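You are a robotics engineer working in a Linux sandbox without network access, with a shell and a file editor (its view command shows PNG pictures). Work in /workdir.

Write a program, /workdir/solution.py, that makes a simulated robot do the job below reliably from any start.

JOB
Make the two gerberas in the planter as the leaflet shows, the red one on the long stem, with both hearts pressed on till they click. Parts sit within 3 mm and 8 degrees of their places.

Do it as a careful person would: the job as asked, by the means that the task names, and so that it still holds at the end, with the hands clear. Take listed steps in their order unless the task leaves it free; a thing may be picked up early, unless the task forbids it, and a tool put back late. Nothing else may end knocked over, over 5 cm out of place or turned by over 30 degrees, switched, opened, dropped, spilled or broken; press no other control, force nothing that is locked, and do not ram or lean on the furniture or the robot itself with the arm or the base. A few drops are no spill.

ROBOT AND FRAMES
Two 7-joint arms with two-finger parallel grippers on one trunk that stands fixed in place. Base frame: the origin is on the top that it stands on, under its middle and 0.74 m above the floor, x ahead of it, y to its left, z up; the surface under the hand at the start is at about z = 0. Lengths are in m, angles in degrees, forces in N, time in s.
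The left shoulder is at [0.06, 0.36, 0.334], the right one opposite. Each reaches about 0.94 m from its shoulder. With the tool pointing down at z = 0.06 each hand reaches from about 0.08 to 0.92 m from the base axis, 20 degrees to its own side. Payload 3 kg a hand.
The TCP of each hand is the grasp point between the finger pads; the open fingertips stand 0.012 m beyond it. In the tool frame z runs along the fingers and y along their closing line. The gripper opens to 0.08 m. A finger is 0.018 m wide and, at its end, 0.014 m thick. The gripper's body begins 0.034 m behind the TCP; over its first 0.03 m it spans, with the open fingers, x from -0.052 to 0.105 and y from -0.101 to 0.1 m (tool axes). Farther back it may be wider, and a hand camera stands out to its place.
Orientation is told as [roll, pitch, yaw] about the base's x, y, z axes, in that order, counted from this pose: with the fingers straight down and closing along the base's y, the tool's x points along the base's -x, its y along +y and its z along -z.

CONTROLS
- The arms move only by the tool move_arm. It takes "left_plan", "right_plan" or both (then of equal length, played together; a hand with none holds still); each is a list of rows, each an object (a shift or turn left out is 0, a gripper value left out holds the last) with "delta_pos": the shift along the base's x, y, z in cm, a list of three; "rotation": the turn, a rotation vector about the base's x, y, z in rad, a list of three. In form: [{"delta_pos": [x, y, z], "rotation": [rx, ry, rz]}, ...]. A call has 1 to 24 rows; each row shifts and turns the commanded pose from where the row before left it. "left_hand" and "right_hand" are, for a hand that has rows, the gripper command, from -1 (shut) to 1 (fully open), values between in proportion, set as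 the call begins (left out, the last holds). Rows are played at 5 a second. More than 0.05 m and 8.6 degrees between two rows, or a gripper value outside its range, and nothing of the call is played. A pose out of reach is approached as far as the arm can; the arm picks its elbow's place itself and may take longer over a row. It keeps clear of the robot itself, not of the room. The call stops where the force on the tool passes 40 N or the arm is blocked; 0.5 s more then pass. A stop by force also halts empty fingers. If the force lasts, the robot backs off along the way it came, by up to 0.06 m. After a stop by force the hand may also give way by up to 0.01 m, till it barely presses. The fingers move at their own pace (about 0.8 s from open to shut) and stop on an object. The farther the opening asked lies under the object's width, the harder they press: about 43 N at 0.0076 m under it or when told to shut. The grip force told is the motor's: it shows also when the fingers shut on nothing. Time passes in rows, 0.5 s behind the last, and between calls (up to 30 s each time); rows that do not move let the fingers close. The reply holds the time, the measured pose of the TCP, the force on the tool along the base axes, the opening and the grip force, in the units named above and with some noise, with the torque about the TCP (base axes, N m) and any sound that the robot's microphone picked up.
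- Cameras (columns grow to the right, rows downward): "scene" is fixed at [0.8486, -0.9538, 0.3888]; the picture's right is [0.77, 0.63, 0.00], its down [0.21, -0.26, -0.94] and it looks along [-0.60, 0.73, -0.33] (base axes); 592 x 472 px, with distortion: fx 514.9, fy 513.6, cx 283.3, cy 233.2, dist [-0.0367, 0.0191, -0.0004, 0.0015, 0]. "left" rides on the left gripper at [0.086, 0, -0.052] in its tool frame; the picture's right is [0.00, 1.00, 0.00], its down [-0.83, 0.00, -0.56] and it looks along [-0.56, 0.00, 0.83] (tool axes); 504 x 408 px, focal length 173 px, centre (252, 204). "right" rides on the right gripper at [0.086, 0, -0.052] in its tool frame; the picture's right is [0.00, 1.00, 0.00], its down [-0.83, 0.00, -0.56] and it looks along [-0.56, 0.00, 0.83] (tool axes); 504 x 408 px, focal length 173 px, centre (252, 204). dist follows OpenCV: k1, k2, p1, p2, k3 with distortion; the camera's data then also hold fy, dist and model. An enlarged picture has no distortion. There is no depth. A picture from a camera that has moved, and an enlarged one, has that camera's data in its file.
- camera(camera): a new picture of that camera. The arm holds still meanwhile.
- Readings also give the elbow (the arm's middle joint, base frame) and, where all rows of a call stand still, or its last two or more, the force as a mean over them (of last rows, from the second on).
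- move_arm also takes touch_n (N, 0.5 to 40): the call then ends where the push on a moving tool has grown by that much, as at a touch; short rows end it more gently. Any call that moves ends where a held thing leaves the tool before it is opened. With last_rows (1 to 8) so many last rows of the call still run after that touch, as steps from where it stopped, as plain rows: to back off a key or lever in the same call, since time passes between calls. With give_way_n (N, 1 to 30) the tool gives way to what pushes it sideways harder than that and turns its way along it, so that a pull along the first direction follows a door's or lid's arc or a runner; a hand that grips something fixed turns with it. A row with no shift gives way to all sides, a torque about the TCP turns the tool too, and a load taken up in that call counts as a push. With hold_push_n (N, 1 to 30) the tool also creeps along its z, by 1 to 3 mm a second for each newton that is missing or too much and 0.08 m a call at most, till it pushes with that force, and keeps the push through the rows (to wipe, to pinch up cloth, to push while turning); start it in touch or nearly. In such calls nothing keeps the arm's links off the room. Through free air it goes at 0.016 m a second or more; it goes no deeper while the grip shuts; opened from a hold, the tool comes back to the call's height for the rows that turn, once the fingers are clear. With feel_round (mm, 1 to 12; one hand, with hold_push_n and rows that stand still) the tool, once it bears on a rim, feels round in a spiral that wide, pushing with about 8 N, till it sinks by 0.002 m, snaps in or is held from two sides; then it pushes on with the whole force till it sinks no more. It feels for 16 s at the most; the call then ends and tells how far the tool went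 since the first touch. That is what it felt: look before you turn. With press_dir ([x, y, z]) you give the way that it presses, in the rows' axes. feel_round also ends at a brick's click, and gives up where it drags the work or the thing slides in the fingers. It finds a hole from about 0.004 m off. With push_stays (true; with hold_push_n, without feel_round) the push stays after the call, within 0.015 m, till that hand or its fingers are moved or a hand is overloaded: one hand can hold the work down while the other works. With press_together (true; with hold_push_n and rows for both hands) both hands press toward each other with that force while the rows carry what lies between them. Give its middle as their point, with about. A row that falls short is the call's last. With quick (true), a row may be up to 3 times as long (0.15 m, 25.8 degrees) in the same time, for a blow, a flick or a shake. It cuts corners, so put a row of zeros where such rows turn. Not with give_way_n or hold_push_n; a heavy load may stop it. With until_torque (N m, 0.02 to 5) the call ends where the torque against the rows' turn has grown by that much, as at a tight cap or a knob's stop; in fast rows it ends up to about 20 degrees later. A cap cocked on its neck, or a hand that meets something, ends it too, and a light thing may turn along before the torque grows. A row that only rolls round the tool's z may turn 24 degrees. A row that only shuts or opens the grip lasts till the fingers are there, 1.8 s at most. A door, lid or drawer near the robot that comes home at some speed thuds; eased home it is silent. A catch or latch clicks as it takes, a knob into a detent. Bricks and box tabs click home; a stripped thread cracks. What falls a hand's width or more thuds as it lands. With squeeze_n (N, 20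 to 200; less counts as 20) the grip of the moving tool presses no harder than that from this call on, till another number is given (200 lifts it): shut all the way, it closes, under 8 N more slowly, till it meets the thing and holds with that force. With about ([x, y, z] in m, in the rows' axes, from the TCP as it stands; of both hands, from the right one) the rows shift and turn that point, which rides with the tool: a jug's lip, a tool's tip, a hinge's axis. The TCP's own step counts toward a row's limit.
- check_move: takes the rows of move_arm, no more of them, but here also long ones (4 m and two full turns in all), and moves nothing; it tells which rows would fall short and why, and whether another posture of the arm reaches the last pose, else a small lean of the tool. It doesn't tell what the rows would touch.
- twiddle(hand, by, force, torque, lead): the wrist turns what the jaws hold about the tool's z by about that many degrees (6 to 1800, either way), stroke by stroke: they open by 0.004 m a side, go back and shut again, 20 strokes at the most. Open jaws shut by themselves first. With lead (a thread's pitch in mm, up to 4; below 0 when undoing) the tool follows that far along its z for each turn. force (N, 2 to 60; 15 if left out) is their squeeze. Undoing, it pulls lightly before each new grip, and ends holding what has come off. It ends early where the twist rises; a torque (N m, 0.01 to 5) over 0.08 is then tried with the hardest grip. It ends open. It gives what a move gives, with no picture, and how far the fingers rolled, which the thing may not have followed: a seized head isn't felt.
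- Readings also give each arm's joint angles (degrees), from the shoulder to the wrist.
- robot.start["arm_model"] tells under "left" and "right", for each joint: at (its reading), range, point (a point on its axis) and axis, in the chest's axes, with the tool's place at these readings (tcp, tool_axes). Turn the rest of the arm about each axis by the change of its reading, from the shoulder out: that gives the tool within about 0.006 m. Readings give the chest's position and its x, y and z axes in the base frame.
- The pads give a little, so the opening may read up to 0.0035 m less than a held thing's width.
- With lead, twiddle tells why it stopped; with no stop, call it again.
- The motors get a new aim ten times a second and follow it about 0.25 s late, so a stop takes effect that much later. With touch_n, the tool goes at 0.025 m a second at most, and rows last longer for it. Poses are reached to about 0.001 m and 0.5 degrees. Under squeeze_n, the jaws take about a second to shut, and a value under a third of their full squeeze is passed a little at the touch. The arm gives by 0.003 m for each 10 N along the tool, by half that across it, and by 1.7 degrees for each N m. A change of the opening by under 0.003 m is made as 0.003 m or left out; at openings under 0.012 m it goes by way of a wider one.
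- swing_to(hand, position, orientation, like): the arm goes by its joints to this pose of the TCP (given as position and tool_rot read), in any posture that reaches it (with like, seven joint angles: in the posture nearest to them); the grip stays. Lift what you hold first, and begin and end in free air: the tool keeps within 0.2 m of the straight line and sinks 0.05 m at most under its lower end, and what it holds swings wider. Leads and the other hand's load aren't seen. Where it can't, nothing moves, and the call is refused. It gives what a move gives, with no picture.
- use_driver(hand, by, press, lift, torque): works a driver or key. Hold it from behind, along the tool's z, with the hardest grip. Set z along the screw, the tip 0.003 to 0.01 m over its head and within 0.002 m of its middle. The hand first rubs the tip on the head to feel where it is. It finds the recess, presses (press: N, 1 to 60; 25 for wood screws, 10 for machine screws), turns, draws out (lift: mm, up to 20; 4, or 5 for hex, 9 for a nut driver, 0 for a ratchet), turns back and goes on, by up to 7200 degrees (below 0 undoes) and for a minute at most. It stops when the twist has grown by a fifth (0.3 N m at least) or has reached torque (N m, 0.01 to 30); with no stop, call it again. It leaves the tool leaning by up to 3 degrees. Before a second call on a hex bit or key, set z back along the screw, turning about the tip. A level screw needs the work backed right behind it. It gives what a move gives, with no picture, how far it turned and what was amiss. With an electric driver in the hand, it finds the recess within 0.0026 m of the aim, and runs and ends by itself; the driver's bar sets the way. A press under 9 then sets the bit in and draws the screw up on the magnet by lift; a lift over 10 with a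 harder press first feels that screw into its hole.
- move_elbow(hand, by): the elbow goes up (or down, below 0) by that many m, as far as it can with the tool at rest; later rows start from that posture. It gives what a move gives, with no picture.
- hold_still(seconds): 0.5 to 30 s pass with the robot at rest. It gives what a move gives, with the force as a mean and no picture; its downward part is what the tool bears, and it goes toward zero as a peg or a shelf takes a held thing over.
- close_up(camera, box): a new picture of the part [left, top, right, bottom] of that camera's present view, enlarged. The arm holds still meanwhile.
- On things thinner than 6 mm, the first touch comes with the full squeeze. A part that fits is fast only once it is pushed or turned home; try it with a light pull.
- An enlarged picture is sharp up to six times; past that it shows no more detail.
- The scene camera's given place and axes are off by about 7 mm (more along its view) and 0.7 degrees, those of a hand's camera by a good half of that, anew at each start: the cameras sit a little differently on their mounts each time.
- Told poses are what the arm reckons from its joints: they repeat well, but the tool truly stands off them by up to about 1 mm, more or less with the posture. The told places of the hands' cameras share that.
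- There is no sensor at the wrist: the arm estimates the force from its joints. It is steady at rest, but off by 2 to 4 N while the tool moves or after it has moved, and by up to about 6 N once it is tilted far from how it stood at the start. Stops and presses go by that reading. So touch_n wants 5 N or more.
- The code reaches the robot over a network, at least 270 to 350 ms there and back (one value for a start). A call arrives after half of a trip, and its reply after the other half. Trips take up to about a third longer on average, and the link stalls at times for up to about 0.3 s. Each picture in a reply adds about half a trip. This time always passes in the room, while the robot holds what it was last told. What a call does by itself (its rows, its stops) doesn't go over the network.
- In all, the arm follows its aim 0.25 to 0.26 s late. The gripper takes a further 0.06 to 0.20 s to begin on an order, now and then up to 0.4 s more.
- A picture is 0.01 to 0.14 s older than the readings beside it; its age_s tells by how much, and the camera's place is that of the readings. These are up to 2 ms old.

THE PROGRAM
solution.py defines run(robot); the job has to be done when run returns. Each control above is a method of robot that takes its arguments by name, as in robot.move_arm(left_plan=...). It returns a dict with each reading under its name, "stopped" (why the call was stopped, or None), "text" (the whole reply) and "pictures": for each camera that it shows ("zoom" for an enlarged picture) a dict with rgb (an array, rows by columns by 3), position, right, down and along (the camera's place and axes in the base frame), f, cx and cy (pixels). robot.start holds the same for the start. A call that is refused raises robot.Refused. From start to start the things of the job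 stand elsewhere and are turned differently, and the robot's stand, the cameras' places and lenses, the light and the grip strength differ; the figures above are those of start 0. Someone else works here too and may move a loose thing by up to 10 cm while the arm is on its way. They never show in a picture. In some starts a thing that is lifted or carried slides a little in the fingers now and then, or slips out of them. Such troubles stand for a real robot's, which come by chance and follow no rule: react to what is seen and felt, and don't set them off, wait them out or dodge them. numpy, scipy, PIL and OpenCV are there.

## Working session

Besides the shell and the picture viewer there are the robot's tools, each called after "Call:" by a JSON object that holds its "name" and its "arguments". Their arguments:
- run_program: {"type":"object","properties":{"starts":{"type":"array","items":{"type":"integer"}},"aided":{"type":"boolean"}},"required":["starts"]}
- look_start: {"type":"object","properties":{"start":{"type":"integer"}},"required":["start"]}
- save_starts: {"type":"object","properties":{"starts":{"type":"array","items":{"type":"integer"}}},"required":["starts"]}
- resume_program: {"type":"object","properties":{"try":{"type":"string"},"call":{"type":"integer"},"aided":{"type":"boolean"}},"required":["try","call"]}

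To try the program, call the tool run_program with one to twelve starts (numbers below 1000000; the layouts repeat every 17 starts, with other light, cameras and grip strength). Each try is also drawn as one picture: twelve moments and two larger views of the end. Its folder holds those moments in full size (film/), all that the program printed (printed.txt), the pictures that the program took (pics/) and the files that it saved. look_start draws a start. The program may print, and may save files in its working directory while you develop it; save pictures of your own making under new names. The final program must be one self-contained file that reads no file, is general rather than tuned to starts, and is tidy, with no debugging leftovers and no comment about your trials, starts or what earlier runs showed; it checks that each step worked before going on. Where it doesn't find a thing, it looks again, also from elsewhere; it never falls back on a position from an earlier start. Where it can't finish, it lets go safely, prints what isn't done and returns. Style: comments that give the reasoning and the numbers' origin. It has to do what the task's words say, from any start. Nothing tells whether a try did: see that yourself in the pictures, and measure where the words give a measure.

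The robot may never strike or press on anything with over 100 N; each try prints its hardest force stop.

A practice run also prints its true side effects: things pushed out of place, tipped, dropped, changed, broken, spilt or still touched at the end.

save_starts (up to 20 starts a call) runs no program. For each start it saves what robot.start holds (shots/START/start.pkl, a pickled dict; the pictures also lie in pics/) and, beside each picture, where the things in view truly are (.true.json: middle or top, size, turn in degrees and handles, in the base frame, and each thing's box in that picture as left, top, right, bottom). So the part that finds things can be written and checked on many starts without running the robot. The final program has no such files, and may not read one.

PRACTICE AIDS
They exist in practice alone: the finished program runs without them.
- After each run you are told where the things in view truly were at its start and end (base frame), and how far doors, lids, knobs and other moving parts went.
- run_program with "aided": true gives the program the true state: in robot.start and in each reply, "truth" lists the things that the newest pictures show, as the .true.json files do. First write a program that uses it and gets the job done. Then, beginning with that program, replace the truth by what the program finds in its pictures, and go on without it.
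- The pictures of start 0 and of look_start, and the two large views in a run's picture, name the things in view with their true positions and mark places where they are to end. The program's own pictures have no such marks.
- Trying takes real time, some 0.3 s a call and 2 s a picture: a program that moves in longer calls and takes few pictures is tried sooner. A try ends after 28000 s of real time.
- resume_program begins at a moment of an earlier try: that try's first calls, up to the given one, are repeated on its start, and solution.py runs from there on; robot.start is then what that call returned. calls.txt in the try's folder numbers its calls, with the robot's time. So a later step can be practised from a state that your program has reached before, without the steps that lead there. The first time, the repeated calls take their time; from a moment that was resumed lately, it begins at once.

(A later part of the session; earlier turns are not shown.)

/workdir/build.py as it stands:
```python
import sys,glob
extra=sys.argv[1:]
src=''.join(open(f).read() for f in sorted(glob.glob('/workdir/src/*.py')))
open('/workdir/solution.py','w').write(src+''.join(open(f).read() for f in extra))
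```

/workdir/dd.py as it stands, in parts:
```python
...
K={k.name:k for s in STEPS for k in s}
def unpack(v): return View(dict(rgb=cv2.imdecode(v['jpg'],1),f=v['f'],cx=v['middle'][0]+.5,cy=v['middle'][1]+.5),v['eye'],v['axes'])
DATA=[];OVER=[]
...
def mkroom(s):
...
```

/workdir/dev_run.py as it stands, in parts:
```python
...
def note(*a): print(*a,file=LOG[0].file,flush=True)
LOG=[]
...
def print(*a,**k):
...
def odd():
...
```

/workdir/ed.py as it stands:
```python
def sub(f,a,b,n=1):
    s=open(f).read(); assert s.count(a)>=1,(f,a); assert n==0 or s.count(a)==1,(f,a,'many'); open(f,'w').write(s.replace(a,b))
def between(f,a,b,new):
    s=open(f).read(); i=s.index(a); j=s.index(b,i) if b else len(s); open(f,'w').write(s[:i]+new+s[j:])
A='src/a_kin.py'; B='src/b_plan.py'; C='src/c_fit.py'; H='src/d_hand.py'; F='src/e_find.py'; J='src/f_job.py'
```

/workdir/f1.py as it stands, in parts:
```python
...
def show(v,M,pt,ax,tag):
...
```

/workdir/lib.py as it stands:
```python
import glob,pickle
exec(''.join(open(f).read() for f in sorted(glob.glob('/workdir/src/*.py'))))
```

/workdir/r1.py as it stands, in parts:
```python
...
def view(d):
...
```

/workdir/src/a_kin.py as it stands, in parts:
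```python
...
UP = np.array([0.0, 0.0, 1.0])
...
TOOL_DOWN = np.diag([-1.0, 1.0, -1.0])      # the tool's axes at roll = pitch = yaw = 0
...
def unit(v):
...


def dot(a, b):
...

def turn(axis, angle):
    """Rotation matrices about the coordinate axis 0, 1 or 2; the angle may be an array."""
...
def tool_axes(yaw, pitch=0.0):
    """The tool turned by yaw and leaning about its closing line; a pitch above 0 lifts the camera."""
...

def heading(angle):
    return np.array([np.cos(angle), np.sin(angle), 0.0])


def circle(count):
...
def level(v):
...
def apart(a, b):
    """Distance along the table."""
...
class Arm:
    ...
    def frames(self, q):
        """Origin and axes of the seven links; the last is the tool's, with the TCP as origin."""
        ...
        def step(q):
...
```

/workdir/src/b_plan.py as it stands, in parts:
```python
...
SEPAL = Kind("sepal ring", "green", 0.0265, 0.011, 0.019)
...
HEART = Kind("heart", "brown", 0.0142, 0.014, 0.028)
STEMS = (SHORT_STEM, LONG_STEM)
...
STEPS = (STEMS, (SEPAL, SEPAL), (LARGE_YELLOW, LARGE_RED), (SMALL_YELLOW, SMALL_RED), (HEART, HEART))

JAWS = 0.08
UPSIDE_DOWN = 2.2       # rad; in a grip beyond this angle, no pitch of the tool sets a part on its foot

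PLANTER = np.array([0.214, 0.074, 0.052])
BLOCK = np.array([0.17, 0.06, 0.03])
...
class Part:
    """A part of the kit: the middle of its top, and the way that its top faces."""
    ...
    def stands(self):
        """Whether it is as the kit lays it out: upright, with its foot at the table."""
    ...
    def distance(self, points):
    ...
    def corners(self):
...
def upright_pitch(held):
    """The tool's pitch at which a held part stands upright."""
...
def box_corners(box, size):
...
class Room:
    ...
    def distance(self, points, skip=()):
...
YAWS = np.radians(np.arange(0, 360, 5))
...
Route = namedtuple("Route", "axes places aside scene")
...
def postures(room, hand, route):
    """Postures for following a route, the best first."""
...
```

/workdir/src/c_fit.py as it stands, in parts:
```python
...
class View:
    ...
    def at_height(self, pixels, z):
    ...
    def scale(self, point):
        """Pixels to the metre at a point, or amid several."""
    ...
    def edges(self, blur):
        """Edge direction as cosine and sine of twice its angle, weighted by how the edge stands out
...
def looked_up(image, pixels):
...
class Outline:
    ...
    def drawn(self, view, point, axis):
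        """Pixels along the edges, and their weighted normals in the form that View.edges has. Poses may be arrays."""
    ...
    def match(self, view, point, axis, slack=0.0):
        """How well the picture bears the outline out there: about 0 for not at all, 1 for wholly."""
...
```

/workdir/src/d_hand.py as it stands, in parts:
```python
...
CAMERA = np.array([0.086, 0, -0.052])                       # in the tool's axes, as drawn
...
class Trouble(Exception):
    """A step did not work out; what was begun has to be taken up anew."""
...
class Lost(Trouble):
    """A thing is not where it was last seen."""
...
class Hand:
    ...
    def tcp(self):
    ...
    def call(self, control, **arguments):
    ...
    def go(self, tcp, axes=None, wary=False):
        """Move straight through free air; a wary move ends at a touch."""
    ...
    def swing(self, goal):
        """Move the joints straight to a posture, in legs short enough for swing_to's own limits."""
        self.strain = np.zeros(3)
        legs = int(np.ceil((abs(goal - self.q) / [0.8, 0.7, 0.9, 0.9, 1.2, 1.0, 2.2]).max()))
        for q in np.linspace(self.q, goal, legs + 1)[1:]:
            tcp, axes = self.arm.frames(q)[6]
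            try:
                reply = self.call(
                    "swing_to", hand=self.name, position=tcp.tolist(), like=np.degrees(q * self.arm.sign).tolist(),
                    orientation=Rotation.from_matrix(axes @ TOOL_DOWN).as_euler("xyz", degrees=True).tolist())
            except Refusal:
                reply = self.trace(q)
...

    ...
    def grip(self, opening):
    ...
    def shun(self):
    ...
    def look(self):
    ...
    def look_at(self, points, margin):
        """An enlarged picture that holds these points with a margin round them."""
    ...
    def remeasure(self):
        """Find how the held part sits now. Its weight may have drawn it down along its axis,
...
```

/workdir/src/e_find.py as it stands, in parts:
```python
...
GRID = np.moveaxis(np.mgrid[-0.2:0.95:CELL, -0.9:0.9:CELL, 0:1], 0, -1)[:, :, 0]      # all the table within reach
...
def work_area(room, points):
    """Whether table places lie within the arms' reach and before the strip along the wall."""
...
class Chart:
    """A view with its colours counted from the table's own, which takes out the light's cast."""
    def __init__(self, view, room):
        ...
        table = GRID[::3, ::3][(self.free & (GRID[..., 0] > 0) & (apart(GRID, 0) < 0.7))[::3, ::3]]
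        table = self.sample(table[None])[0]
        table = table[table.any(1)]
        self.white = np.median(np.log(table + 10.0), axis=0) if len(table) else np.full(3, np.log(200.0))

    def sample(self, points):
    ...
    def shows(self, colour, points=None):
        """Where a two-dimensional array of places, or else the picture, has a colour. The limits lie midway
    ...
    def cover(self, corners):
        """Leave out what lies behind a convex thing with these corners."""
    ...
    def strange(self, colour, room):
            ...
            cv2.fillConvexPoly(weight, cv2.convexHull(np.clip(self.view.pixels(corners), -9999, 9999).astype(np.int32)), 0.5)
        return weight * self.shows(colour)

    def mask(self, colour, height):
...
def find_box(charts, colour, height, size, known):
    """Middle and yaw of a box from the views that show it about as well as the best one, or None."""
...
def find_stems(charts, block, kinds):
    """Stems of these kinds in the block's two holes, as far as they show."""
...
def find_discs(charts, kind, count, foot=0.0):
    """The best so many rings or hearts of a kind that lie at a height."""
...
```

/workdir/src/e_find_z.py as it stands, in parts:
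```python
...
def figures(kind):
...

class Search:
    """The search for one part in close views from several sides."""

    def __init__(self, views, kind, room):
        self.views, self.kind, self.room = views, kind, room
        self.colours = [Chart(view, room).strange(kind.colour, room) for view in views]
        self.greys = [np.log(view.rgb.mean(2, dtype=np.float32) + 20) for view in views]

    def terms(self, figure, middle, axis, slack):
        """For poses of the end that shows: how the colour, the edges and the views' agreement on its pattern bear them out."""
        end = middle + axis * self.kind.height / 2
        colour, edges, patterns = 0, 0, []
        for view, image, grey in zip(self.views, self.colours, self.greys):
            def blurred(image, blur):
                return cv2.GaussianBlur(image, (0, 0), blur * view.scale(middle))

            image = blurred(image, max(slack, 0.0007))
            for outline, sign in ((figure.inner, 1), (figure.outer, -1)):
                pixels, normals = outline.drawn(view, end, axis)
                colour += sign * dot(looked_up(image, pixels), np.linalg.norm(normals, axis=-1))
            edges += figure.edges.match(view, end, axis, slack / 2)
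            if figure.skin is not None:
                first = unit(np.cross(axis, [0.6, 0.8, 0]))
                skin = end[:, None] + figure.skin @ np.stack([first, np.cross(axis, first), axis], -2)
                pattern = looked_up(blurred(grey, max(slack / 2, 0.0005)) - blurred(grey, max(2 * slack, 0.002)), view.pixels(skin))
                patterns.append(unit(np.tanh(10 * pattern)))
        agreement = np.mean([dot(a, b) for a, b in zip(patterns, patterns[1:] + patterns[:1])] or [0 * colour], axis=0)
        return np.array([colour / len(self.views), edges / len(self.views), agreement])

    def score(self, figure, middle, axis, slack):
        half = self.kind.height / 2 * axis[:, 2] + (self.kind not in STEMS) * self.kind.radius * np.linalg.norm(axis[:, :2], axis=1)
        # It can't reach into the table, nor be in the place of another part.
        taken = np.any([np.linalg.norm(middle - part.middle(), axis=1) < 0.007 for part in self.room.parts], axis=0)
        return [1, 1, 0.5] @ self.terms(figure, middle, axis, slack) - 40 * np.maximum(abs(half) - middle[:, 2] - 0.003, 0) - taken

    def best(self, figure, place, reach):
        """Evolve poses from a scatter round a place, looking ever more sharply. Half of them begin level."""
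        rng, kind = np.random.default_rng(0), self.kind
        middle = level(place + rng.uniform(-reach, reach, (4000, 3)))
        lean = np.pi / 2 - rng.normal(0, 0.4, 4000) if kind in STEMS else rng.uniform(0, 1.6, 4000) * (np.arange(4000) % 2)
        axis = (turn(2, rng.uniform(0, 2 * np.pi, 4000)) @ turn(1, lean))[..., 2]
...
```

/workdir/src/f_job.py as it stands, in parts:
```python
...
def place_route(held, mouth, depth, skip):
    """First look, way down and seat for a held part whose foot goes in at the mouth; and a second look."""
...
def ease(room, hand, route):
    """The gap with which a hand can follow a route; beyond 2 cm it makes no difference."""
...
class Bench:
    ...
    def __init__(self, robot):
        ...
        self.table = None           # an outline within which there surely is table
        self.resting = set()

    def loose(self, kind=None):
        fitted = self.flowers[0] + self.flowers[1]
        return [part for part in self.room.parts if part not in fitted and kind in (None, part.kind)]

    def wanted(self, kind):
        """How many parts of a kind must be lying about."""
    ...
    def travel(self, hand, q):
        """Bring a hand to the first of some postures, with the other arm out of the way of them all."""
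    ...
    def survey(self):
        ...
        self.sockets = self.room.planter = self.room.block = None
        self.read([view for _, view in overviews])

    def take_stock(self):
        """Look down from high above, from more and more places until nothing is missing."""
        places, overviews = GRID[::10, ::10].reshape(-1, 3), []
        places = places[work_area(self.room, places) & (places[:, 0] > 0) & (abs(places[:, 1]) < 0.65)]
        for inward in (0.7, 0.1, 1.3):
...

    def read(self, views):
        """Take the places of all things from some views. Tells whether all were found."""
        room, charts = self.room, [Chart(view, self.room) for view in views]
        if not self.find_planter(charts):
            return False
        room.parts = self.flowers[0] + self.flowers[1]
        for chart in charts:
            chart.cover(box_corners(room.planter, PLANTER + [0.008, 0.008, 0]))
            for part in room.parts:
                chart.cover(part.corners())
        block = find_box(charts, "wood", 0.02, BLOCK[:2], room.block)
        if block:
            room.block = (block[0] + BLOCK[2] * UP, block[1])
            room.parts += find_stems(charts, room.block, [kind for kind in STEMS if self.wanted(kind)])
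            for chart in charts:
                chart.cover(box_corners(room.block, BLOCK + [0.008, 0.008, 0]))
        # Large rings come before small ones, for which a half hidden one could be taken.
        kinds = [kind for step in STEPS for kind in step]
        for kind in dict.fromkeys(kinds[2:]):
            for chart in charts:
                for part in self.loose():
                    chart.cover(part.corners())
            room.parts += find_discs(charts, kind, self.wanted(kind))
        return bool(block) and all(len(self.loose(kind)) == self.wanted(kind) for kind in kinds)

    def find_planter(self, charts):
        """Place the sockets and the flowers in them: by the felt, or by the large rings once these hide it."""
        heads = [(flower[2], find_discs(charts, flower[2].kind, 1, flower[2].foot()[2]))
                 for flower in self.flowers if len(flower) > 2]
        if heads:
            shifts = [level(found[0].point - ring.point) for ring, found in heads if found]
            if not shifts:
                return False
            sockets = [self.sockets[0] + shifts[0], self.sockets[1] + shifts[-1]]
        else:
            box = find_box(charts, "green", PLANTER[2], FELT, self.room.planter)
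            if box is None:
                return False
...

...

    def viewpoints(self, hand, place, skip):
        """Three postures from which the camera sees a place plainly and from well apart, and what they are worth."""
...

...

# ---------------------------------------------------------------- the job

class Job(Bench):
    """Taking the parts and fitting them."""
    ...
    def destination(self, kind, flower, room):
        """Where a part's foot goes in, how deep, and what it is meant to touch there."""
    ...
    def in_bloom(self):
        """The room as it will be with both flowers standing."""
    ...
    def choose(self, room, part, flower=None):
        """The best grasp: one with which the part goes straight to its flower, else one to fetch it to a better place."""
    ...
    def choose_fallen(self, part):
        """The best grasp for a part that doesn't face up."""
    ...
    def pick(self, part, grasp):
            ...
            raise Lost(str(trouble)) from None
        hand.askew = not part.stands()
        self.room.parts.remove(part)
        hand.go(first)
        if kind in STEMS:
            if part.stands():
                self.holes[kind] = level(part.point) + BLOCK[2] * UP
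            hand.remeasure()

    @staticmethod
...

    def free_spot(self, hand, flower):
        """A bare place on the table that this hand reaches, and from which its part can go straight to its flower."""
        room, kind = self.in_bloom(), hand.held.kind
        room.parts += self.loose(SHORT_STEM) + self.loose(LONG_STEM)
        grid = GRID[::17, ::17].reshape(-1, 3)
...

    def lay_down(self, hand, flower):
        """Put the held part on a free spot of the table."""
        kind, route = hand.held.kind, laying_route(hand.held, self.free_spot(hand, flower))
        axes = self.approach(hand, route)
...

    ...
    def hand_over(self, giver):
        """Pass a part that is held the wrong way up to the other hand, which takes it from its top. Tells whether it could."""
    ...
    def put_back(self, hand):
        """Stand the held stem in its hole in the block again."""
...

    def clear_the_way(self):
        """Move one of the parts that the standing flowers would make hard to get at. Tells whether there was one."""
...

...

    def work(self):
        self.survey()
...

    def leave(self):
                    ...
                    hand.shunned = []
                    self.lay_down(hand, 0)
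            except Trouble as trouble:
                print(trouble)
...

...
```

View /workdir/g1.png

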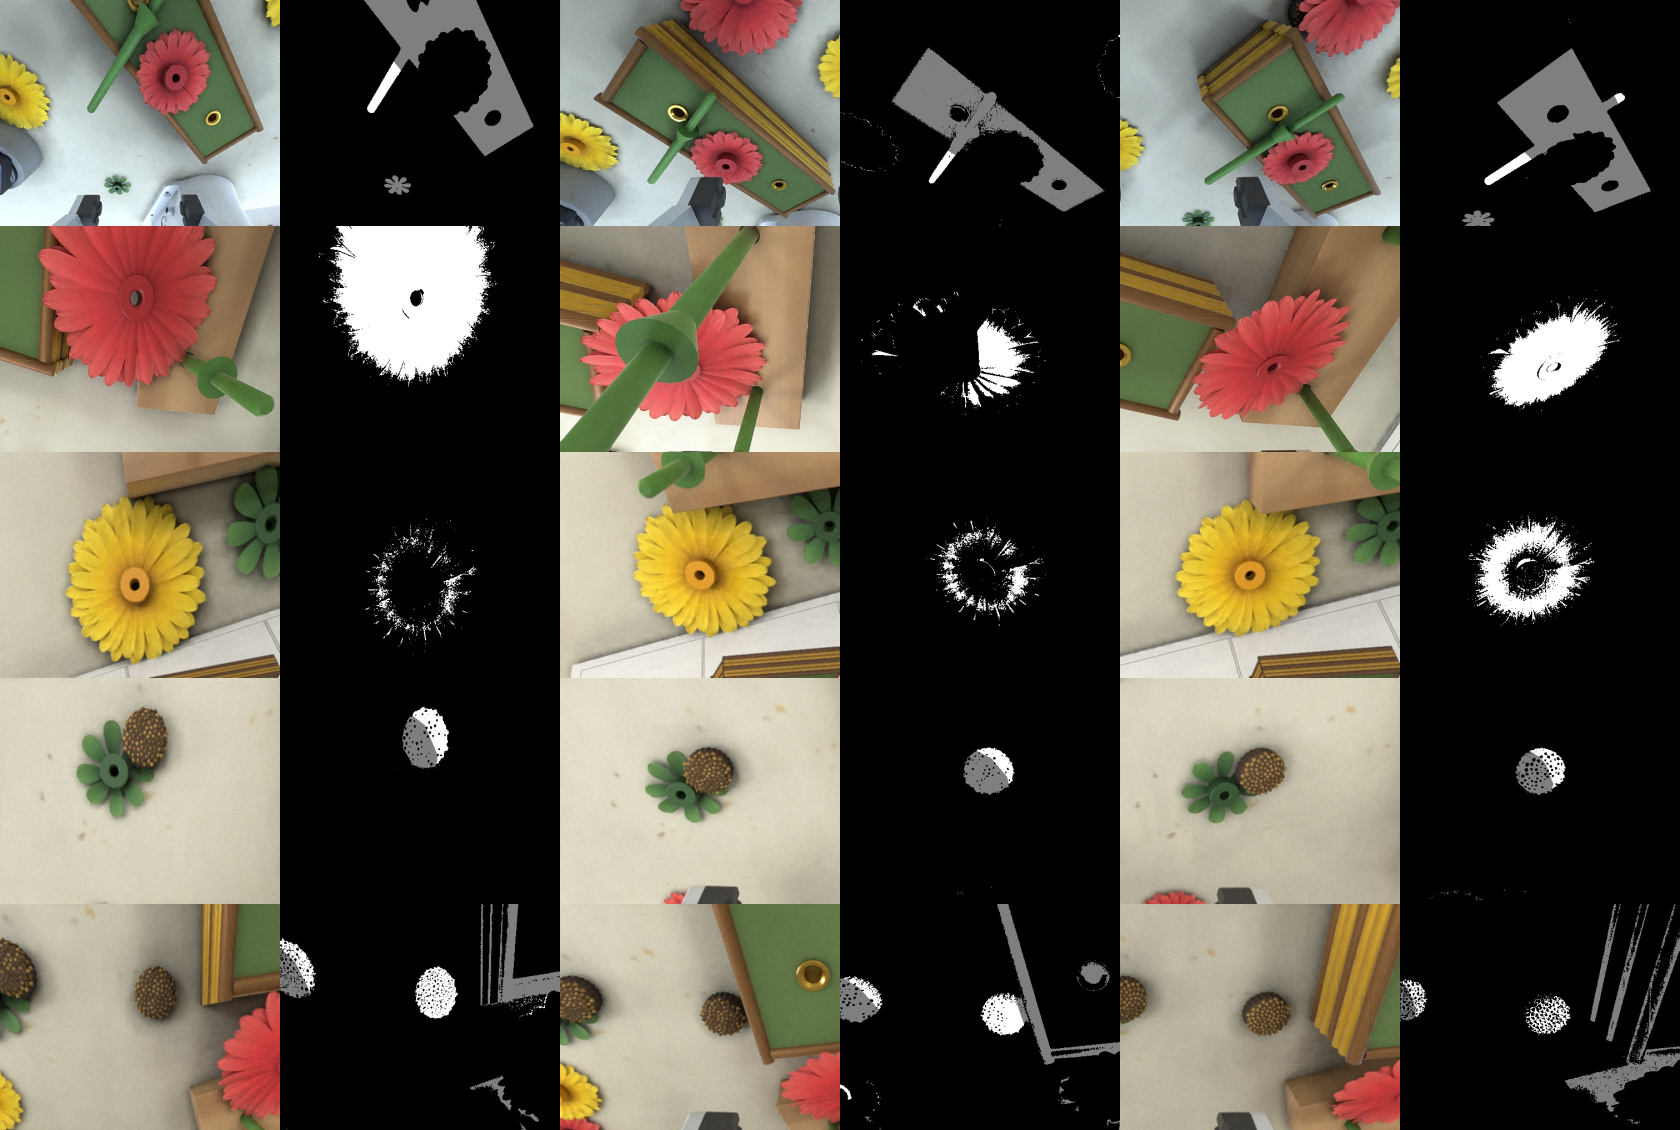

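```bash
cd /workdir; python3 - <<'E'
import glob,cv2,numpy as np
out=[]
for f in sorted(glob.glob('shots/*/pics/000_left.png')+glob.glob('runs/*/pics/000_left.png')+glob.glob('runs/*/pics/000_right.png')+glob.glob('shots/*/pics/000_right.png')):
    im=cv2.imread(f)[...,::-1]; p=np.log(im[60:260,100:400].reshape(-1,3)+10.); out.append(np.ptp(np.median(p,0)))
print(len(out),np.percentile(out,[50,90,97,100]).round(2))
E
PYTHONPATH=. python3 - <<'E'
from ed import *
sub(F,'''        table = self.sample(table[None])[0]
        table = table[table.any(1)]
        self.white = np.median(np.log(table + 10.0), axis=0) if len(table) else np.full(3, np.log(200.0))
''','''        table = np.log(self.sample(table[None])[0] + 10.0)
        # In any light the table is paler than the kit's wood and petals, which may fill most of a close view.
        table = table[(table.min(1) > np.log(30)) & (np.ptp(table, axis=1) < 0.42)]
        self.white = np.median(table, axis=0) if len(table) > 5 else np.full(3, np.log(200.0))
''')
sub(F,'''        return weight * self.shows(colour)
''','''        # The heart's golden prickles leave small holes in its brown.
        return weight * cv2.morphologyEx(self.shows(colour).astype(np.uint8), cv2.MORPH_CLOSE, np.ones((5, 5)))
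''')
sub('src/e_find_z.py','axis=1) < 0.007 for part','axis=1) < (0.016 if part.kind is HEART else 0.007) for part')
E
(python3 w2.py 0 1 2 3 4 5 6 7 8 9 10 11 > o1.txt & python3 w2.py 12 13 14 15 16 17 18 19 20 21 22 23 > o2.txt; wait); cat o1.txt o2.txt | cut -c1-130
```

```text
148 [0.13 0.2  0.22 0.24]
0 small yel t180  | 1.88 t180 d[0, -1, 0] [0.99 0.67 0.45] | 1.56 t  6 d[0, -1, 0] [0.91 0.61 0.07] 4.6s
1 heart t0  | 1.48 t  7 d[0, -1, 1] [0.76 0.56 0.31] | 1.17 t167 d[0, -2, 0] [0.75 0.26 0.32] 4.0s
2 small red t2  | 1.74 t  3 d[0, -1, 0] [0.91 0.66 0.34] | 1.43 t178 d[2, -1, -6] [0.87 0.37 0.38] 4.4s
3 sepal rin t155  | 1.66 t156 d[-1, 0, 0] [0.87 0.63 0.63] | 1.33 t 21 d[-1, 0, 7] [0.82 0.2  0.62] 4.6s
4 large red t13  | 1.89 t 12 d[-1, -1, 0] [0.94 0.82 0.26] | 1.62 t171 d[0, 0, 0] [0.82 0.68 0.24] 4.3s
5 short ste t86  | 1.26 t 86 d[3, -1, 0] [0.42 0.84 0.  ] 2.4s
6 heart t8  | 1.48 t  5 d[0, 1, -1] [0.71 0.68 0.19] | 1.10 t165 d[-1, 1, -1] [0.69 0.25 0.32] 3.8s
7 large red t165  | 1.44 t165 d[0, 0, 0] [0.79 0.44 0.42] | 1.17 t 10 d[1, 0, 1] [0.75 0.36 0.12] 4.6s
8 small yel t3  | 1.97 t  3 d[0, 1, -2] [1.   0.66 0.62] | 1.61 t177 d[0, 1, -2] [0.98 0.6  0.08] 4.4s
9 heart t0  | 1.81 t  7 d[0, 1, -1] [0.89 0.78 0.28] | 1.24 t175 d[-1, -1, -2] [0.85 0.31 0.15] 3.9s
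10 sepal rin t180  | 1.49 t177 d[0, 1, -2] [0.73 0.54 0.45] | 1.14 t  5 d[0, 1, -1] [0.65 0.44 0.09] 4.5s
11 large yel t7  | 2.05 t  8 d[0, 1, 0] [0.97 0.75 0.67] | 1.83 t177 d[0, 1, -1] [0.95 0.7  0.38] 4.6s
12 heart t180  | 2.35 t179 d[0, 0, 0] [1.   0.93 0.84] | 2.08 t 13 d[1, 1, 2] [1.   0.82 0.51] 3.9s
13 short ste t88  | 1.66 t 88 d[1, 0, 0] [0.84 0.82 0.  ] 2.4s
14 long stem t69  | 1.41 t 70 d[-1, 0, -1] [0.68 0.73 0.  ] 2.4s
15 small red t0  | 2.12 t  2 d[0, 1, 0] [0.99 0.86 0.52] | 1.55 t175 d[0, 2, 0] [ 0.82  0.74 -0.02] 3.9s
16 sepal rin t0  | 1.82 t  2 d[-1, 1, 0] [0.85 0.75 0.45] | 1.38 t176 d[0, 1, 0] [ 0.71  0.68 -0.02] 4.6s
17 large yel t176  | 1.89 t178 d[-1, 1, 0] [0.98 0.57 0.69] | 1.60 t  3 d[-2, 1, 6] [0.98 0.24 0.76] 4.1s
18 small red t0  | 2.16 t  1 d[1, -1, 0] [0.99 0.83 0.67] | 1.58 t177 d[1, -1, -1] [0.82 0.75 0.02] 4.5s
19 sepal rin t180  | 1.73 t178 d[0, 0, 0] [0.8  0.63 0.6 ] | 1.36 t 10 d[0, 0, 1] [0.74 0.48 0.28] 4.2s
20 sepal rin t0  | 1.85 t  1 d[0, 0, -1] [0.86 0.76 0.47] | 1.39 t172 d[0, 0, 0] [0.7  0.66 0.04] 4.5s
21 large yel t90  | 1.49 t 88 d[0, -1, 1] [0.71 0.7  0.15] | 1.12 t 90 d[-2, 4, 1] [0.77 0.24 0.21] 4.2s
22 heart t180  | 2.40 t179 d[0, 0, 0] [1.   0.95 0.9 ] | 2.05 t  2 d[0, 0, 3] [1.   0.98 0.16] 4.0s
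23 large yel t180  | 2.10 t179 d[-1, -1, 0] [0.97 0.79 0.7 ] | 1.61 t  5 d[-1, -1, 1] [0.83 0.66 0.25] 4.1s
```

```bash
cd /workdir; git init -q . 2>/dev/null; printf 'runs\nshots\npics\n*.png\n*.pkl\nstart0\n__pycache__\n' > .gitignore; rm -rf .git; cp -r src src_bak3
cat > /tmp/e3.py <<'E'
from ed import *
Z='src/e_find_z.py'
between(Z,'class Search:',None,'''class Search:
    """The search for one part in close views from several sides."""

    def __init__(self, views, kind, room):
        self.views, self.kind, self.room = views, kind, room
        self.colours = [Chart(view, room).strange(kind.colour, room) for view in views]
        self.greys = [np.log(view.rgb.mean(2, dtype=np.float32) + 20) for view in views]

    def score(self, figure, middle, axis, slack):
        """How well the views bear out poses that are right within the slack. Colour and edges give up to 1 each,
        and the views' agreement on the pattern up to 0.5: the part itself gets 1.25 or more, other things 1.1 at most."""
        kind, score, patterns = self.kind, 0, []
        end = middle + axis * kind.height / 2
        for view, colour, grey in zip(self.views, self.colours, self.greys):
            def blurred(image, blur):
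                return cv2.GaussianBlur(image, (0, 0), blur * view.scale(middle))

            colour = blurred(colour, max(slack, 0.0007))
            for outline, sign in ((figure.inner, 1), (figure.outer, -1)):
                pixels, normals = outline.drawn(view, end, axis)
                score += sign * dot(looked_up(colour, pixels), np.linalg.norm(normals, axis=-1))
            score += figure.edges.match(view, end, axis, slack / 2)
            if kind not in STEMS:
                first = unit(np.cross(axis, heading(1)))
                skin = view.pixels(end[:, None] + figure.skin @ np.stack([first, np.cross(axis, first), axis], -2))
                pattern = blurred(grey, max(slack / 2, 0.0005)) - blurred(grey, max(2 * slack, 0.002))
                patterns.append(unit(np.tanh(10 * looked_up(pattern, skin))))
        score += 0.5 * sum(dot(a, b) for a, b in zip(patterns, patterns[1:] + patterns[:1]))
        # It can't reach into the table, nor be in the place of another part.
        sunk = np.maximum(self.half_height(axis) - middle[:, 2] - 0.004, 0)
        taken = np.any([np.linalg.norm(middle - part.middle(), axis=1) < (0.016 if part.kind is HEART else 0.007)
                        for part in self.room.parts], axis=0)
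        return score / len(self.views) - 40 * sunk - taken

    def half_height(self, axis):
        return self.kind.height / 2 * abs(axis[..., 2]) + 0.9 * self.kind.radius * apart(axis, 0)

    def evolve(self, figure, place, reach):
        """Breed poses from a scatter round a place, looking ever more sharply. Half of them begin lying flat."""
        rng, kind, count = np.random.default_rng(0), self.kind, 4000
        middle = level(place + rng.uniform(-reach, reach, (count, 3)))
        lean = rng.uniform(0, np.pi / 2, count) * rng.integers(2, size=count)
        axis = (turn(2, rng.uniform(0, 2 * np.pi, count)) @ turn(1, np.pi / 2 - lean if kind in STEMS else lean))[..., 2]
        middle[:, 2] = self.half_height(axis) + (place[2] if place[2] > PLANTER[2] + 0.03 else self.room.ground(middle))
        for slack in np.geomspace(0.004, 0.00015, 16):
            scores = self.score(figure, middle, axis, slack)
            best = np.argsort(-scores)[:40]
            steps = rng.normal(0, slack, (2, 12, 40, 3)) * np.linspace(0, 1.5, 12)[:, None, None]
            middle = np.vstack(middle[best] + steps[0])
            axis = unit(np.vstack(axis[best] + steps[1] / max(kind.radius, kind.height / 2)))
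        return scores.max(), middle[0], axis[0] * figure.way

    def best(self, place, reach):
        """The score and the pose of what is most like the part within reach of a place."""
        score, middle, axis = max((self.evolve(figure, place, reach) for figure in figures(self.kind)), key=lambda found: found[0])
        half, ground = self.kind.height / 2, self.room.ground(middle)
        # The height tells more surely than the lean that it lies flat.
        if abs(axis[2]) > 0.96 and middle[2] < ground + half + 0.002:
            axis, middle[2] = UP * np.sign(axis[2]), middle[2] if ground else half
        return score, Part(self.kind, middle + half * axis, axis)


def hiding_places(charts, kind, room, near):
    """Where to look for a missing part, the likeliest first: where views from above show its colour
    unaccounted for; then on and round the planter, whose colours and flowers may hide it."""
    found = []
    for chart in charts:
        strange = cv2.morphologyEx((chart.strange(kind.colour, room) == 1).astype(np.uint8), cv2.MORPH_OPEN, np.ones((3, 3)))
        _, _, sizes, pixels = cv2.connectedComponentsWithStats(strange)
        for size, pixel in zip(sizes[1:, cv2.CC_STAT_AREA], pixels[1:]):
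            ray = np.linspace(chart.view.at_height(pixel, 0.2), chart.view.at_height(pixel, 0.01), 60)
            # A sixth of a heart has 1 square centimetre, a large ring 65.
            if 0.0001 < size / chart.view.scale(ray[-1]) ** 2 < 0.009 and work_area(room, ray[-1]):
                found.append(ray[np.argmax(np.append(room.distance(ray[:-1]) < 0.006, True))])
    # A falling part bounces up to 0.3 m away, and a true one shows in most views.
    found = [place for place in found if apart(place, near) < 0.5]
    found.sort(key=lambda place: apart(place, near) / 0.2 - 3 * (apart(np.array(found), place) < 0.03).sum() / len(charts))
    places = []
    for place in found:
        if len(places) < 4 and all(apart(place, other) > 0.04 for other in places):
            places.append(place)
    middle, yaw = room.planter
    round_it = [middle + turn(2, yaw) @ [x, y, -0.03 * bool(y)] for y in (0, 0.07, -0.07) for x in (-0.08, 0, 0.08)]
    heads = [part.point for part in room.parts if part.kind is SEPAL and part.point[2] > 0.1]
    return places[:2] + sorted(places[2:] + round_it + heads + [level(near)], key=lambda place: apart(place, near))
''')
sub(Z,'''    found.sort(key=lambda place: apart(place, near) / 0.2 - 3 * (apart(np.array(found), place) < 0.03).sum() / len(charts))
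    places = []
    for place in found:
''','''    places = []
    for place in sorted(found, key=lambda place: apart(place, near) / 0.2 - 3 * sum(apart(np.array(found), place) < 0.03) / len(charts)):
''')
sub(J,'''        self.resting = set()

''','''        self.resting = set()
        self.charts = []            # the last views from above
        self.lost_at = None         # where the working hand was when something last went missing

''')
sub(J,'''        self.read([view for _, view in overviews])

    def take_stock''','''        self.read([view for _, view in overviews])
        for part in self.room.parts:
            part.sure = True

    def take_stock''')
sub(J,'''        places, overviews = GRID[::10, ::10].reshape(-1, 3), []
''','''        self.lost_at = min((hand.tcp for hand in self.hands), key=lambda tcp: tcp[2])
        places, overviews = GRID[::10, ::10].reshape(-1, 3), []
''')
between(J,'    def read(self, views):','    def find_planter','''    def read(self, views):
        """Take the places of all things from some views. Tells whether all were found."""
        room, before = self.room, self.loose()
        self.charts = charts = [Chart(view, room) for view in views]
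        complete = self.find_planter(charts)
        if self.sockets is None:
            return False
        room.parts = self.flowers[0] + self.flowers[1]
        for chart in charts:
            chart.cover(box_corners(room.planter, PLANTER + [0.008, 0.008, 0]))
        block = find_box(charts, "wood", 0.02, BLOCK[:2], room.block)
        if block:
            room.block = (block[0] + BLOCK[2] * UP, block[1])
            room.parts += find_stems(charts, room.block, [kind for kind in STEMS if self.wanted(kind)])
            for chart in charts:
                chart.cover(box_corners(room.block, BLOCK + [0.008, 0.008, 0]))
        # Large rings come before small ones, for which a half hidden one could be taken.
        for kind in KINDS[2:]:
            for chart in charts:
                for part in room.parts:
                    chart.cover(part.corners())
            room.parts += find_discs(charts, kind, self.wanted(kind))
        complete = complete and room.block is not None and all(len(self.loose(kind)) == self.wanted(kind) for kind in KINDS)
        # From above, a part that is upside down looks the same; what was known of it holds only if it has not moved.
        for part in self.loose():
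            same = [old for old in before if old.kind is part.kind and apart(old.middle(), part.middle()) < 0.006]
            part.sure = False
            if same:
                room.parts[room.parts.index(part)] = same[0]
                before.remove(same[0])
        for old in before:
            if len(self.loose(old.kind)) < self.wanted(old.kind):
                old.sure = False
                room.parts.append(old)
        return complete

''')
sub(B,'''
JAWS = 0.08''','''KINDS = tuple(dict.fromkeys(kind for step in STEPS for kind in step))

JAWS = 0.08''')
between(J,'    def viewpoints(self','\n\n# ---------------------------------------------------------------- the job','''    def viewpoints(self, hand, place):
        """Three postures from which the camera sees a place plainly and from well apart, and what they are worth."""
        def station(out, above):
            return Route(tool_axes(YAWS[::3]), lambda axes: [place + axes @ ([out, 0, -above] - CAMERA)], None, dict(opening=JAWS))

        ways = [way for offset in ((0.13, 0.25), (0.2, 0.22), (0.15, 0.35), (0.03, 0.33))
                for way in postures(self.room, hand, station(*offset))]
        if not ways:
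            return 0, []
        eyes = np.array([hand.arm.frames(way.q[0])[6][0] + way.axes @ CAMERA for way in ways])
        patch = place + 0.005 * UP + 0.015 * circle(5)
        lines = patch[:, None] + (eyes[:, None] - patch)[:, :, None] * np.linspace(0.02, 0.7, 50)[:, None]
        plain = (self.room.distance(lines).min(-1) > 0.002).mean(-1)
        worth, sights, chosen = 1 + plain + 15 * np.array([way.worth for way in ways]), unit(eyes - place), []
        for _ in range(3):
            best = worth.argmax()
            chosen.append((worth[best], ways[best].q))
            worth = worth * np.minimum(np.linalg.norm(sights - sights[best], axis=1) / 0.7, 1)
        return sum(worth for worth, _ in chosen), [q for _, q in chosen]

    def look_round(self, place, reach):
        """Enlarged views of all within reach of a place, from three sides."""
        (_, stations), hand = max(((self.viewpoints(hand, place), hand) for hand in self.hands),
                                  key=lambda option: option[0][0] + 0.1 * (option[1] not in self.resting) + option[1].calibrated)
        views = []
        hand.grip(JAWS)
        for q in sorted(stations, key=lambda q: q[0, 6]):
            try:
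                self.travel(hand, q)
                views.append(hand.look_at(place, reach))
            except Trouble as trouble:
                print(trouble)
        return views

    def examine(self, kind, place):
        """Find how a part lies near a place, if it is there; one that shows off the middle or faintly gets a second look."""
        for reach in (0.05, 0.015):
            views = self.look_round(place, reach + max(kind.radius, kind.height / 2))
            if len(views) < 2:
                return
            score, part = Search(views, kind, self.room).best(place, reach)
            if score < 0.9:
                return
            if score > 1.3 and apart(part.middle(), place) < 0.03:
                break
            place = part.middle()
        # Green on green, a part on the felt has only its edges and its pattern to show.
        if score > (0.9 if kind.colour == "green" and self.room.ground(place) == PLANTER[2] else 1.15):
            self.room.parts.append(part)

    def account_for_parts(self):
        """Look closely at the parts that have moved, and for those that are missing."""
        for part in self.loose():
            if not part.sure:
                self.room.parts.remove(part)
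                self.examine(part.kind, part.middle())
        for kind in KINDS:
            if len(self.loose(kind)) < self.wanted(kind):
                for place in hiding_places(self.charts, kind, self.room, self.lost_at):
                    if len(self.loose(kind)) < self.wanted(kind):
                        self.examine(kind, place)
            if len(self.loose(kind)) < self.wanted(kind):
                raise Lost(f"the {kind.name} was not found")
''')
sub(J,'''        hand.askew = not part.stands()
        self.room.parts.remove(part)
        hand.go(first)
        if kind in STEMS:
            if part.stands():
                self.holes[kind] = level(part.point) + BLOCK[2] * UP
            hand.remeasure()
''','''        hand.askew = not part.stands()
        self.room.parts.remove(part)
        if kind in STEMS and part.stands():
            self.holes[kind] = level(part.point) + BLOCK[2] * UP
        hand.go(first)
        if kind in STEMS and faces_up:
            hand.remeasure()
''')
sub(J,'''    def free_spot(self, hand, flower):
        """A bare place on the table that this hand reaches, and from which its part can go straight to its flower."""
        room, kind = self.in_bloom(), hand.held.kind
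''','''    def free_spot(self, hand):
        """A bare place on the table that this hand reaches, and from which its part can go straight to its flower."""
        room, kind = self.in_bloom(), hand.held.kind
        flower = max(k for step in STEPS for k in (0, 1) if step[k] is kind and (not k or step[0] is not kind or self.due(0) is not kind))
''')
sub(J,'''        flower = max(k for step in STEPS for k in (0, 1) if step[k] is kind and (not k or step[0] is not kind or self.due(0) is not kind))
''','''        flower = next(k for k in (0, 1) if kind in [step[k] for step in STEPS[len(self.flowers[k]):]])
''')
sub(J,'''    def lay_down(self, hand, flower):''','''    def lay_down(self, hand):''')
sub(J,'self.free_spot(hand, flower)','self.free_spot(hand)')
between(J,'    def clear_the_way(self):','    def work(self):','''    def set_aside(self, hand):
        """Be rid of a part that can't be fitted as it is held, so that it can be taken anew."""
        held = hand.held
        wrong_way = abs(upright_pitch(held)) > (1 if held.kind in STEMS else UPSIDE_DOWN)
        if wrong_way and self.hand_over(hand):
            if held.kind in STEMS:
                hand.other.remeasure()
            else:
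                self.lay_down(hand.other)
        elif held.kind in STEMS and not wrong_way:
            self.put_back(hand)
        else:
            self.lay_down(hand)

    def awkward(self, kind):
        """A part that has to be moved before the next of a kind is fitted, and a grasp for it; or None."""
        # A fallen part may lie on others, so it comes first.
        for part in sorted(self.loose(), key=lambda part: -part.middle()[2]):
            if not part.stands():
                grasp = self.choose(self.room, part) if part.axis[2] > 0.7 else self.choose_fallen(part)
                if grasp.worth > -0.1:
                    return part, grasp
        # Before the first stem is set, so do those that the standing flowers would make hard to get at.
        for part in self.loose() if not self.flowers[0] else ():
            if part.kind not in STEMS and part.stands():
                later = self.choose(self.in_bloom(), part).worth
                if later < 0.008:
                    grasp = self.choose(self.room, part)
                    if grasp.worth > max(later + 0.004, -0.01):
                        return part, grasp
        return None

    def advance(self, kind, flower):
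        """One move towards fitting the next part of a flower."""
        hand = next((hand for hand in self.hands if hand.held), None)
        if hand is None:
            self.account_for_parts()
            options = [(part, self.choose(self.room, part, flower)) for part in self.loose(kind) if part.stands()]
            part, grasp = self.awkward(kind) or max(options, key=lambda option: option[1].worth + 0.1 * option[1].direct, default=(None, None))
            if part is None:
                raise Trouble(f"the {kind.name} lies where no hand can take it")
            self.pick(part, grasp)
            hand = grasp.hand
            if not grasp.direct:
                return self.set_aside(hand)
        if hand.held.kind is kind and (kind in STEMS or not hand.askew) and -0.3 < upright_pitch(hand.held) < 0.8:
            route = place_route(hand.held, *self.destination(kind, flower, self.room))
            if ease(self.room, hand, route) > 0:
                return self.place(hand, flower, route)
        self.set_aside(hand)

    def fit(self, kind, flower):
        before, lost, troubles = len(self.flowers[flower]), False, 0
        for _ in range(25):
            try:
                if lost:
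                    self.take_stock()
                lost = False
                self.advance(kind, flower)
            except Trouble as trouble:
                print(trouble)
                lost, troubles = lost or isinstance(trouble, Lost), troubles + 1
                for hand in self.hands if not isinstance(trouble, Slipped) else ():
                    hand.shun()
            if len(self.flowers[flower]) > before:
                for hand in self.hands:
                    hand.shunned, hand.bound_for = [], None
                return
            if troubles == 12:
                break
        raise Trouble(f"the {kind.name} could not be fitted")

''')
sub(J,'''                    self.lay_down(hand, 0)
''','''                    self.set_aside(hand)
''')
sub(J,'def awkward(self, kind):','def awkward(self):')
sub(J,'self.awkward(kind)','self.awkward()')
sub(J,'moved before the next of a kind is fitted','moved before the work goes on')
sub(J,'and -0.3 < upright_pitch(hand.held) < 0.8:','and (-0.3 if kind in STEMS else -0.1) < upright_pitch(hand.held) < 0.8:')
sub(H,'''                reply = self.call(
                    "swing_to", hand=self.name, position=tcp.tolist(), like=np.degrees(q * self.arm.sign).tolist(),
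                    orientation=Rotation.from_matrix(axes @ TOOL_DOWN).as_euler("xyz", degrees=True).tolist())
''','''                reply = self.call("swing_to", hand=self.name, position=tcp.tolist(), orientation=roll_pitch_yaw(axes),
                                  like=np.degrees(q * self.arm.sign).tolist())
''')
sub(A,'''def heading(angle):''','''def roll_pitch_yaw(axes):
    """The tool's axes as the robot tells them, in degrees."""
    m = axes @ TOOL_DOWN
    yaw = np.arctan2(m[1, 0], m[0, 0])
    m = turn(2, -yaw) @ m
    return np.degrees([np.arctan2(-m[1, 2], m[1, 1]), np.arctan2(-m[2, 0], m[0, 0]), yaw]).tolist()


def heading(angle):''')
E
PYTHONPATH=. python3 /tmp/e3.py
python3 - <<'E'
from lib import *
for R in Rotation.random(200).as_matrix().tolist()+[tool_axes(1,np.pi/2)]:
    R=np.array(R); assert abs(Rotation.from_euler('xyz',roll_pitch_yaw(R),degrees=True).as_matrix()@TOOL_DOWN-R).max()<1e-9
E
cat > w2.py <<'E'
from dd import *
sel=[int(a) for a in sys.argv[1:]] or range(len(DATA))
for i in sel:
    d=DATA[i]; kind=K[d['kind']]; room=mkroom(d['state']); V=[unpack(v) for v in d['views']]; c=np.array(d['truth']['centre'])
    aim=d.get('aim',c+[.01,-.012,0]); s,p=Search(V,kind,room).best(aim,.05)
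    print(i,d['kind'][:9],'t%d %.2f t%.0f'%(d['truth']['tilt'],s,np.degrees(np.arccos(p.axis[2]))),np.round((p.middle()-c)*1000).astype(int).tolist(),end=' | ')
E
(python3 w2.py 0 1 2 3 4 5 6 7 8 9 10 11 > o1.txt & python3 w2.py 12 13 14 15 16 17 18 19 20 21 22 23 > o2.txt; wait); cat o1.txt o2.txt
cat > w5.py <<'E'
from dd import *
for o in OVER:
    V=[unpack(v) for v in o['views']]; print(o['run'],o['n'],len(V))
    for d in o['data'][:o['n']][-4:]:
        room=mkroom(o['state']); c=np.array(d['truth']['centre']); kind=K[d['kind']]
        room.parts=[p for p in room.parts if not(p.kind is kind and apart(p.middle(),c)<.02)]
        P=hiding_places([Chart(v,room) for v in V],kind,room,d['at'])
        print('  ',d['kind'],c,'t',d['truth']['tilt'],[int(1000*apart(p,c)) for p in P],P[0].round(3))
E
python3 w5.py
```

```text
0 small yel t180 1.97 t180 [0, -1, -1] | 1 heart t0 1.49 t0 [0, -1, 0] | 2 small red t2 1.74 t0 [0, -1, 0] | 3 sepal rin t155 1.75 t157 [-1, 0, 0] | 4 large red t13 1.91 t12 [-1, -1, 1] | 5 short ste t86 0.78 t93 [0, 0, 1] | 6 heart t8 1.48 t0 [0, 1, -2] | 7 large red t165 1.42 t164 [0, 0, 0] | 8 small yel t3 1.93 t0 [0, 0, -1] | 9 heart t0 1.79 t0 [0, 1, 0] | 10 sepal rin t180 1.50 t180 [0, 1, -1] | 11 large yel t7 2.05 t8 [0, 1, 0] | 12 heart t180 2.34 t180 [0, 0, 0] | 13 short ste t88 1.67 t88 [1, 0, 0] | 14 long stem t69 0.79 t89 [-1, 2, -15] | 15 small red t0 2.13 t0 [0, 1, -1] | 16 sepal rin t0 1.83 t0 [-1, 1, -1] | 17 large yel t176 1.90 t180 [-1, 2, -1] | 18 small red t0 2.12 t0 [1, -1, -1] | 19 sepal rin t180 1.74 t180 [0, 0, -1] | 20 sepal rin t0 1.83 t0 [0, 0, -1] | 21 large yel t90 1.49 t88 [0, -1, 0] | 22 heart t180 2.40 t180 [0, 0, 0] | 23 large yel t180 2.12 t180 [-1, -1, -1] | runs/024_start3/drop.pkl 6 2
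   small red ring [ 0.211 -0.161  0.056] t 2 [2, 128, 32, 8, 79, 61, 78, 100, 111, 81, 101, 112] [ 0.208 -0.161  0.055]
   sepal ring [0.446 0.027 0.009] t 155 [6, 87, 86, 48, 192, 231, 266, 296, 283, 342, 337, 366, 401] [0.44  0.023 0.01 ]
   large yellow ring [ 0.093 -0.002  0.006] t 0 [3, 323, 53, 105, 151, 173, 204, 242, 217, 265, 257, 308] [0.093 0.001 0.01 ]
   large red ring [ 0.335 -0.115  0.013] t 13 [4, 132, 47, 24, 85, 94, 125, 164, 164, 184, 187, 231] [ 0.332 -0.113  0.01 ]
runs/024_start3/drop.pkl 7 2
   sepal ring [0.446 0.027 0.009] t 155 [16, 312, 86, 79, 192, 231, 266, 296, 283, 342, 337, 366, 401] [0.431 0.019 0.01 ]
   large yellow ring [ 0.093 -0.002  0.006] t 0 [3, 323, 53, 105, 151, 173, 204, 242, 217, 265, 257, 308] [0.093 0.001 0.01 ]
   large red ring [ 0.335 -0.115  0.013] t 13 [3, 133, 47, 24, 85, 94, 125, 164, 164, 184, 187, 231] [ 0.332 -0.113  0.01 ]
   short stem [ 0.209 -0.117  0.057] t 86 [47, 260, 35, 61, 47, 60, 46, 128, 122, 102, 102, 152, 212] [ 0.163 -0.127  0.01 ]
runs/024_start9/drop.pkl 6 2
   small yellow ring [ 0.502 -0.336  0.006] t 3 [6, 229, 56, 173, 218, 239, 274, 280, 307, 324, 334, 377] [ 0.501 -0.33   0.01 ]
   heart [ 0.37  -0.232  0.007] t 0 [1, 74, 42, 71, 16, 119, 96, 140, 169, 147, 185, 189, 176, 225] [ 0.369 -0.231  0.01 ]
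   sepal ring [ 0.417 -0.056  0.006] t 180 [0, 277, 35, 160, 152, 194, 237, 232, 262, 316, 312, 334] [ 0.417 -0.056  0.01 ]
   large yellow ring [ 0.49  -0.106  0.009] t 7 [1, 224, 180, 210, 188, 283, 267, 190, 359, 268, 347, 348] [ 0.489 -0.106  0.01 ]
runs/024_start9/drop.pkl 9 2
   large yellow ring [ 0.49  -0.106  0.009] t 7 [18, 224, 180, 210, 38, 188, 283, 267, 190, 359, 268, 347, 348] [ 0.504 -0.095  0.01 ]
   heart [ 0.361 -0.305  0.007] t 180 [157, 226, 257, 198, 129, 202, 135, 64, 234, 74, 180, 1, 140, 251] [ 0.338 -0.149  0.01 ]
   short stem [ 0.446 -0.054  0.007] t 88 [19, 140, 110, 180, 181, 259, 207, 260, 305, 278, 338, 339, 354] [ 0.427 -0.054  0.01 ]
   long stem [ 0.404 -0.188  0.032] t 69 [5, 136, 32, 86, 71, 139, 157, 150, 192, 248, 234, 229, 259] [ 0.409 -0.19   0.01 ]
```

```bash
cd /workdir; PYTHONPATH=. python3 - <<'E'
from ed import *
Z='src/e_find_z.py'
between(Z,'        rng, kind, count','        for slack in','''        rng, kind = np.random.default_rng(0), self.kind
        count = 30000 if kind in STEMS else 5000        # a thin thing is the more easily missed
        middle, propped = level(place + rng.uniform(-reach, reach, (count, 3))), rng.integers(2, size=count)
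        lean = np.pi / 2 + propped * rng.normal(0, 0.3, count) if kind in STEMS else propped * rng.uniform(0, np.pi / 2, count)
        axis = (turn(2, rng.uniform(0, 2 * np.pi, count)) @ turn(1, lean))[..., 2]
        ground = place[2] if place[2] > PLANTER[2] + 0.03 else self.room.ground(middle)
        middle[:, 2] = ground + self.half_height(axis) + propped * rng.uniform(-0.005, 0.01, count)
''')
E
(python3 w2.py 1 2 3 4 5 6 7 > o1.txt & python3 w2.py 11 13 14 17 21 > o2.txt; wait); cat o1.txt o2.txt
sed -i "s/g\[2:\])/'pitch %.2f'%upright_pitch(g.held),g.direct,'tilt %.0f'%np.degrees(np.arccos(part.axis[2])))/" dev_run.py
cat >> dev_run.py <<'E'
_best=Search.best
def best(self,place,reach):
    s,p=_best(self,place,reach); note('>>> SEARCH',self.kind.name,place.round(3),'score %.2f'%s,p.middle().round(3),'tilt %.0f'%np.degrees(np.arccos(p.axis[2])),'pics',LOG[0].pics); odd()
    r=self.room; pickle.dump(dict(kind=self.kind.name,aim=place,reach=reach,views=[dict(jpg=cv2.imencode('.png',v.rgb)[1],eye=v.eye,axes=v.axes,f=v.f,middle=v.middle) for v in self.views],
        state=dict(leaflet=r.leaflet,planter=r.planter,block=r.block,parts=[(p.kind.name,p.point,p.axis) for p in r.parts])),open('search%d.pkl'%LOG[0].n,'wb'))
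    return s,p
Search.best=best
E
python3 build.py dev_truth.py dev_log.py dev_run.py; python3 -m pyflakes solution.py 2>&1 | head
```

```text
1 heart t0 1.49 t0 [0, -1, 0] | 2 small red t2 1.74 t0 [0, -1, 0] | 3 sepal rin t155 1.75 t157 [-1, 0, 0] | 4 large red t13 1.91 t12 [-1, -1, 1] | 5 short ste t86 1.31 t86 [1, -1, 0] | 6 heart t8 1.48 t0 [0, 1, -2] | 7 large red t165 1.42 t165 [0, 0, 0] | 11 large yel t7 2.05 t8 [0, 1, 0] | 13 short ste t88 1.67 t88 [1, 0, 0] | 14 long stem t69 1.07 t110 [0, 0, -1] | 17 large yel t176 1.90 t180 [-1, 2, -1] | 21 large yel t90 1.43 t87 [0, -1, 1] | 
python3.13: No module named pyflakes
```

```bash
cd /workdir; PYTHONPATH=. python3 - <<'E'
from ed import *
Z='src/e_find_z.py'
sub(Z,'''        return scores.max(), middle[0]''','''            if kind in STEMS:
                axis[40:80] *= -1       # it is nearly alike from both ends
        return scores.max(), middle[0]''')
E
python3 w2.py 5 13 14; python3 build.py dev_truth.py dev_log.py dev_run.py
```

```text
5 short ste t86 1.31 t86 [1, -1, 0] | 13 short ste t88 1.67 t88 [1, 0, 0] | 14 long stem t69 1.39 t70 [-1, 0, 0] | 
```

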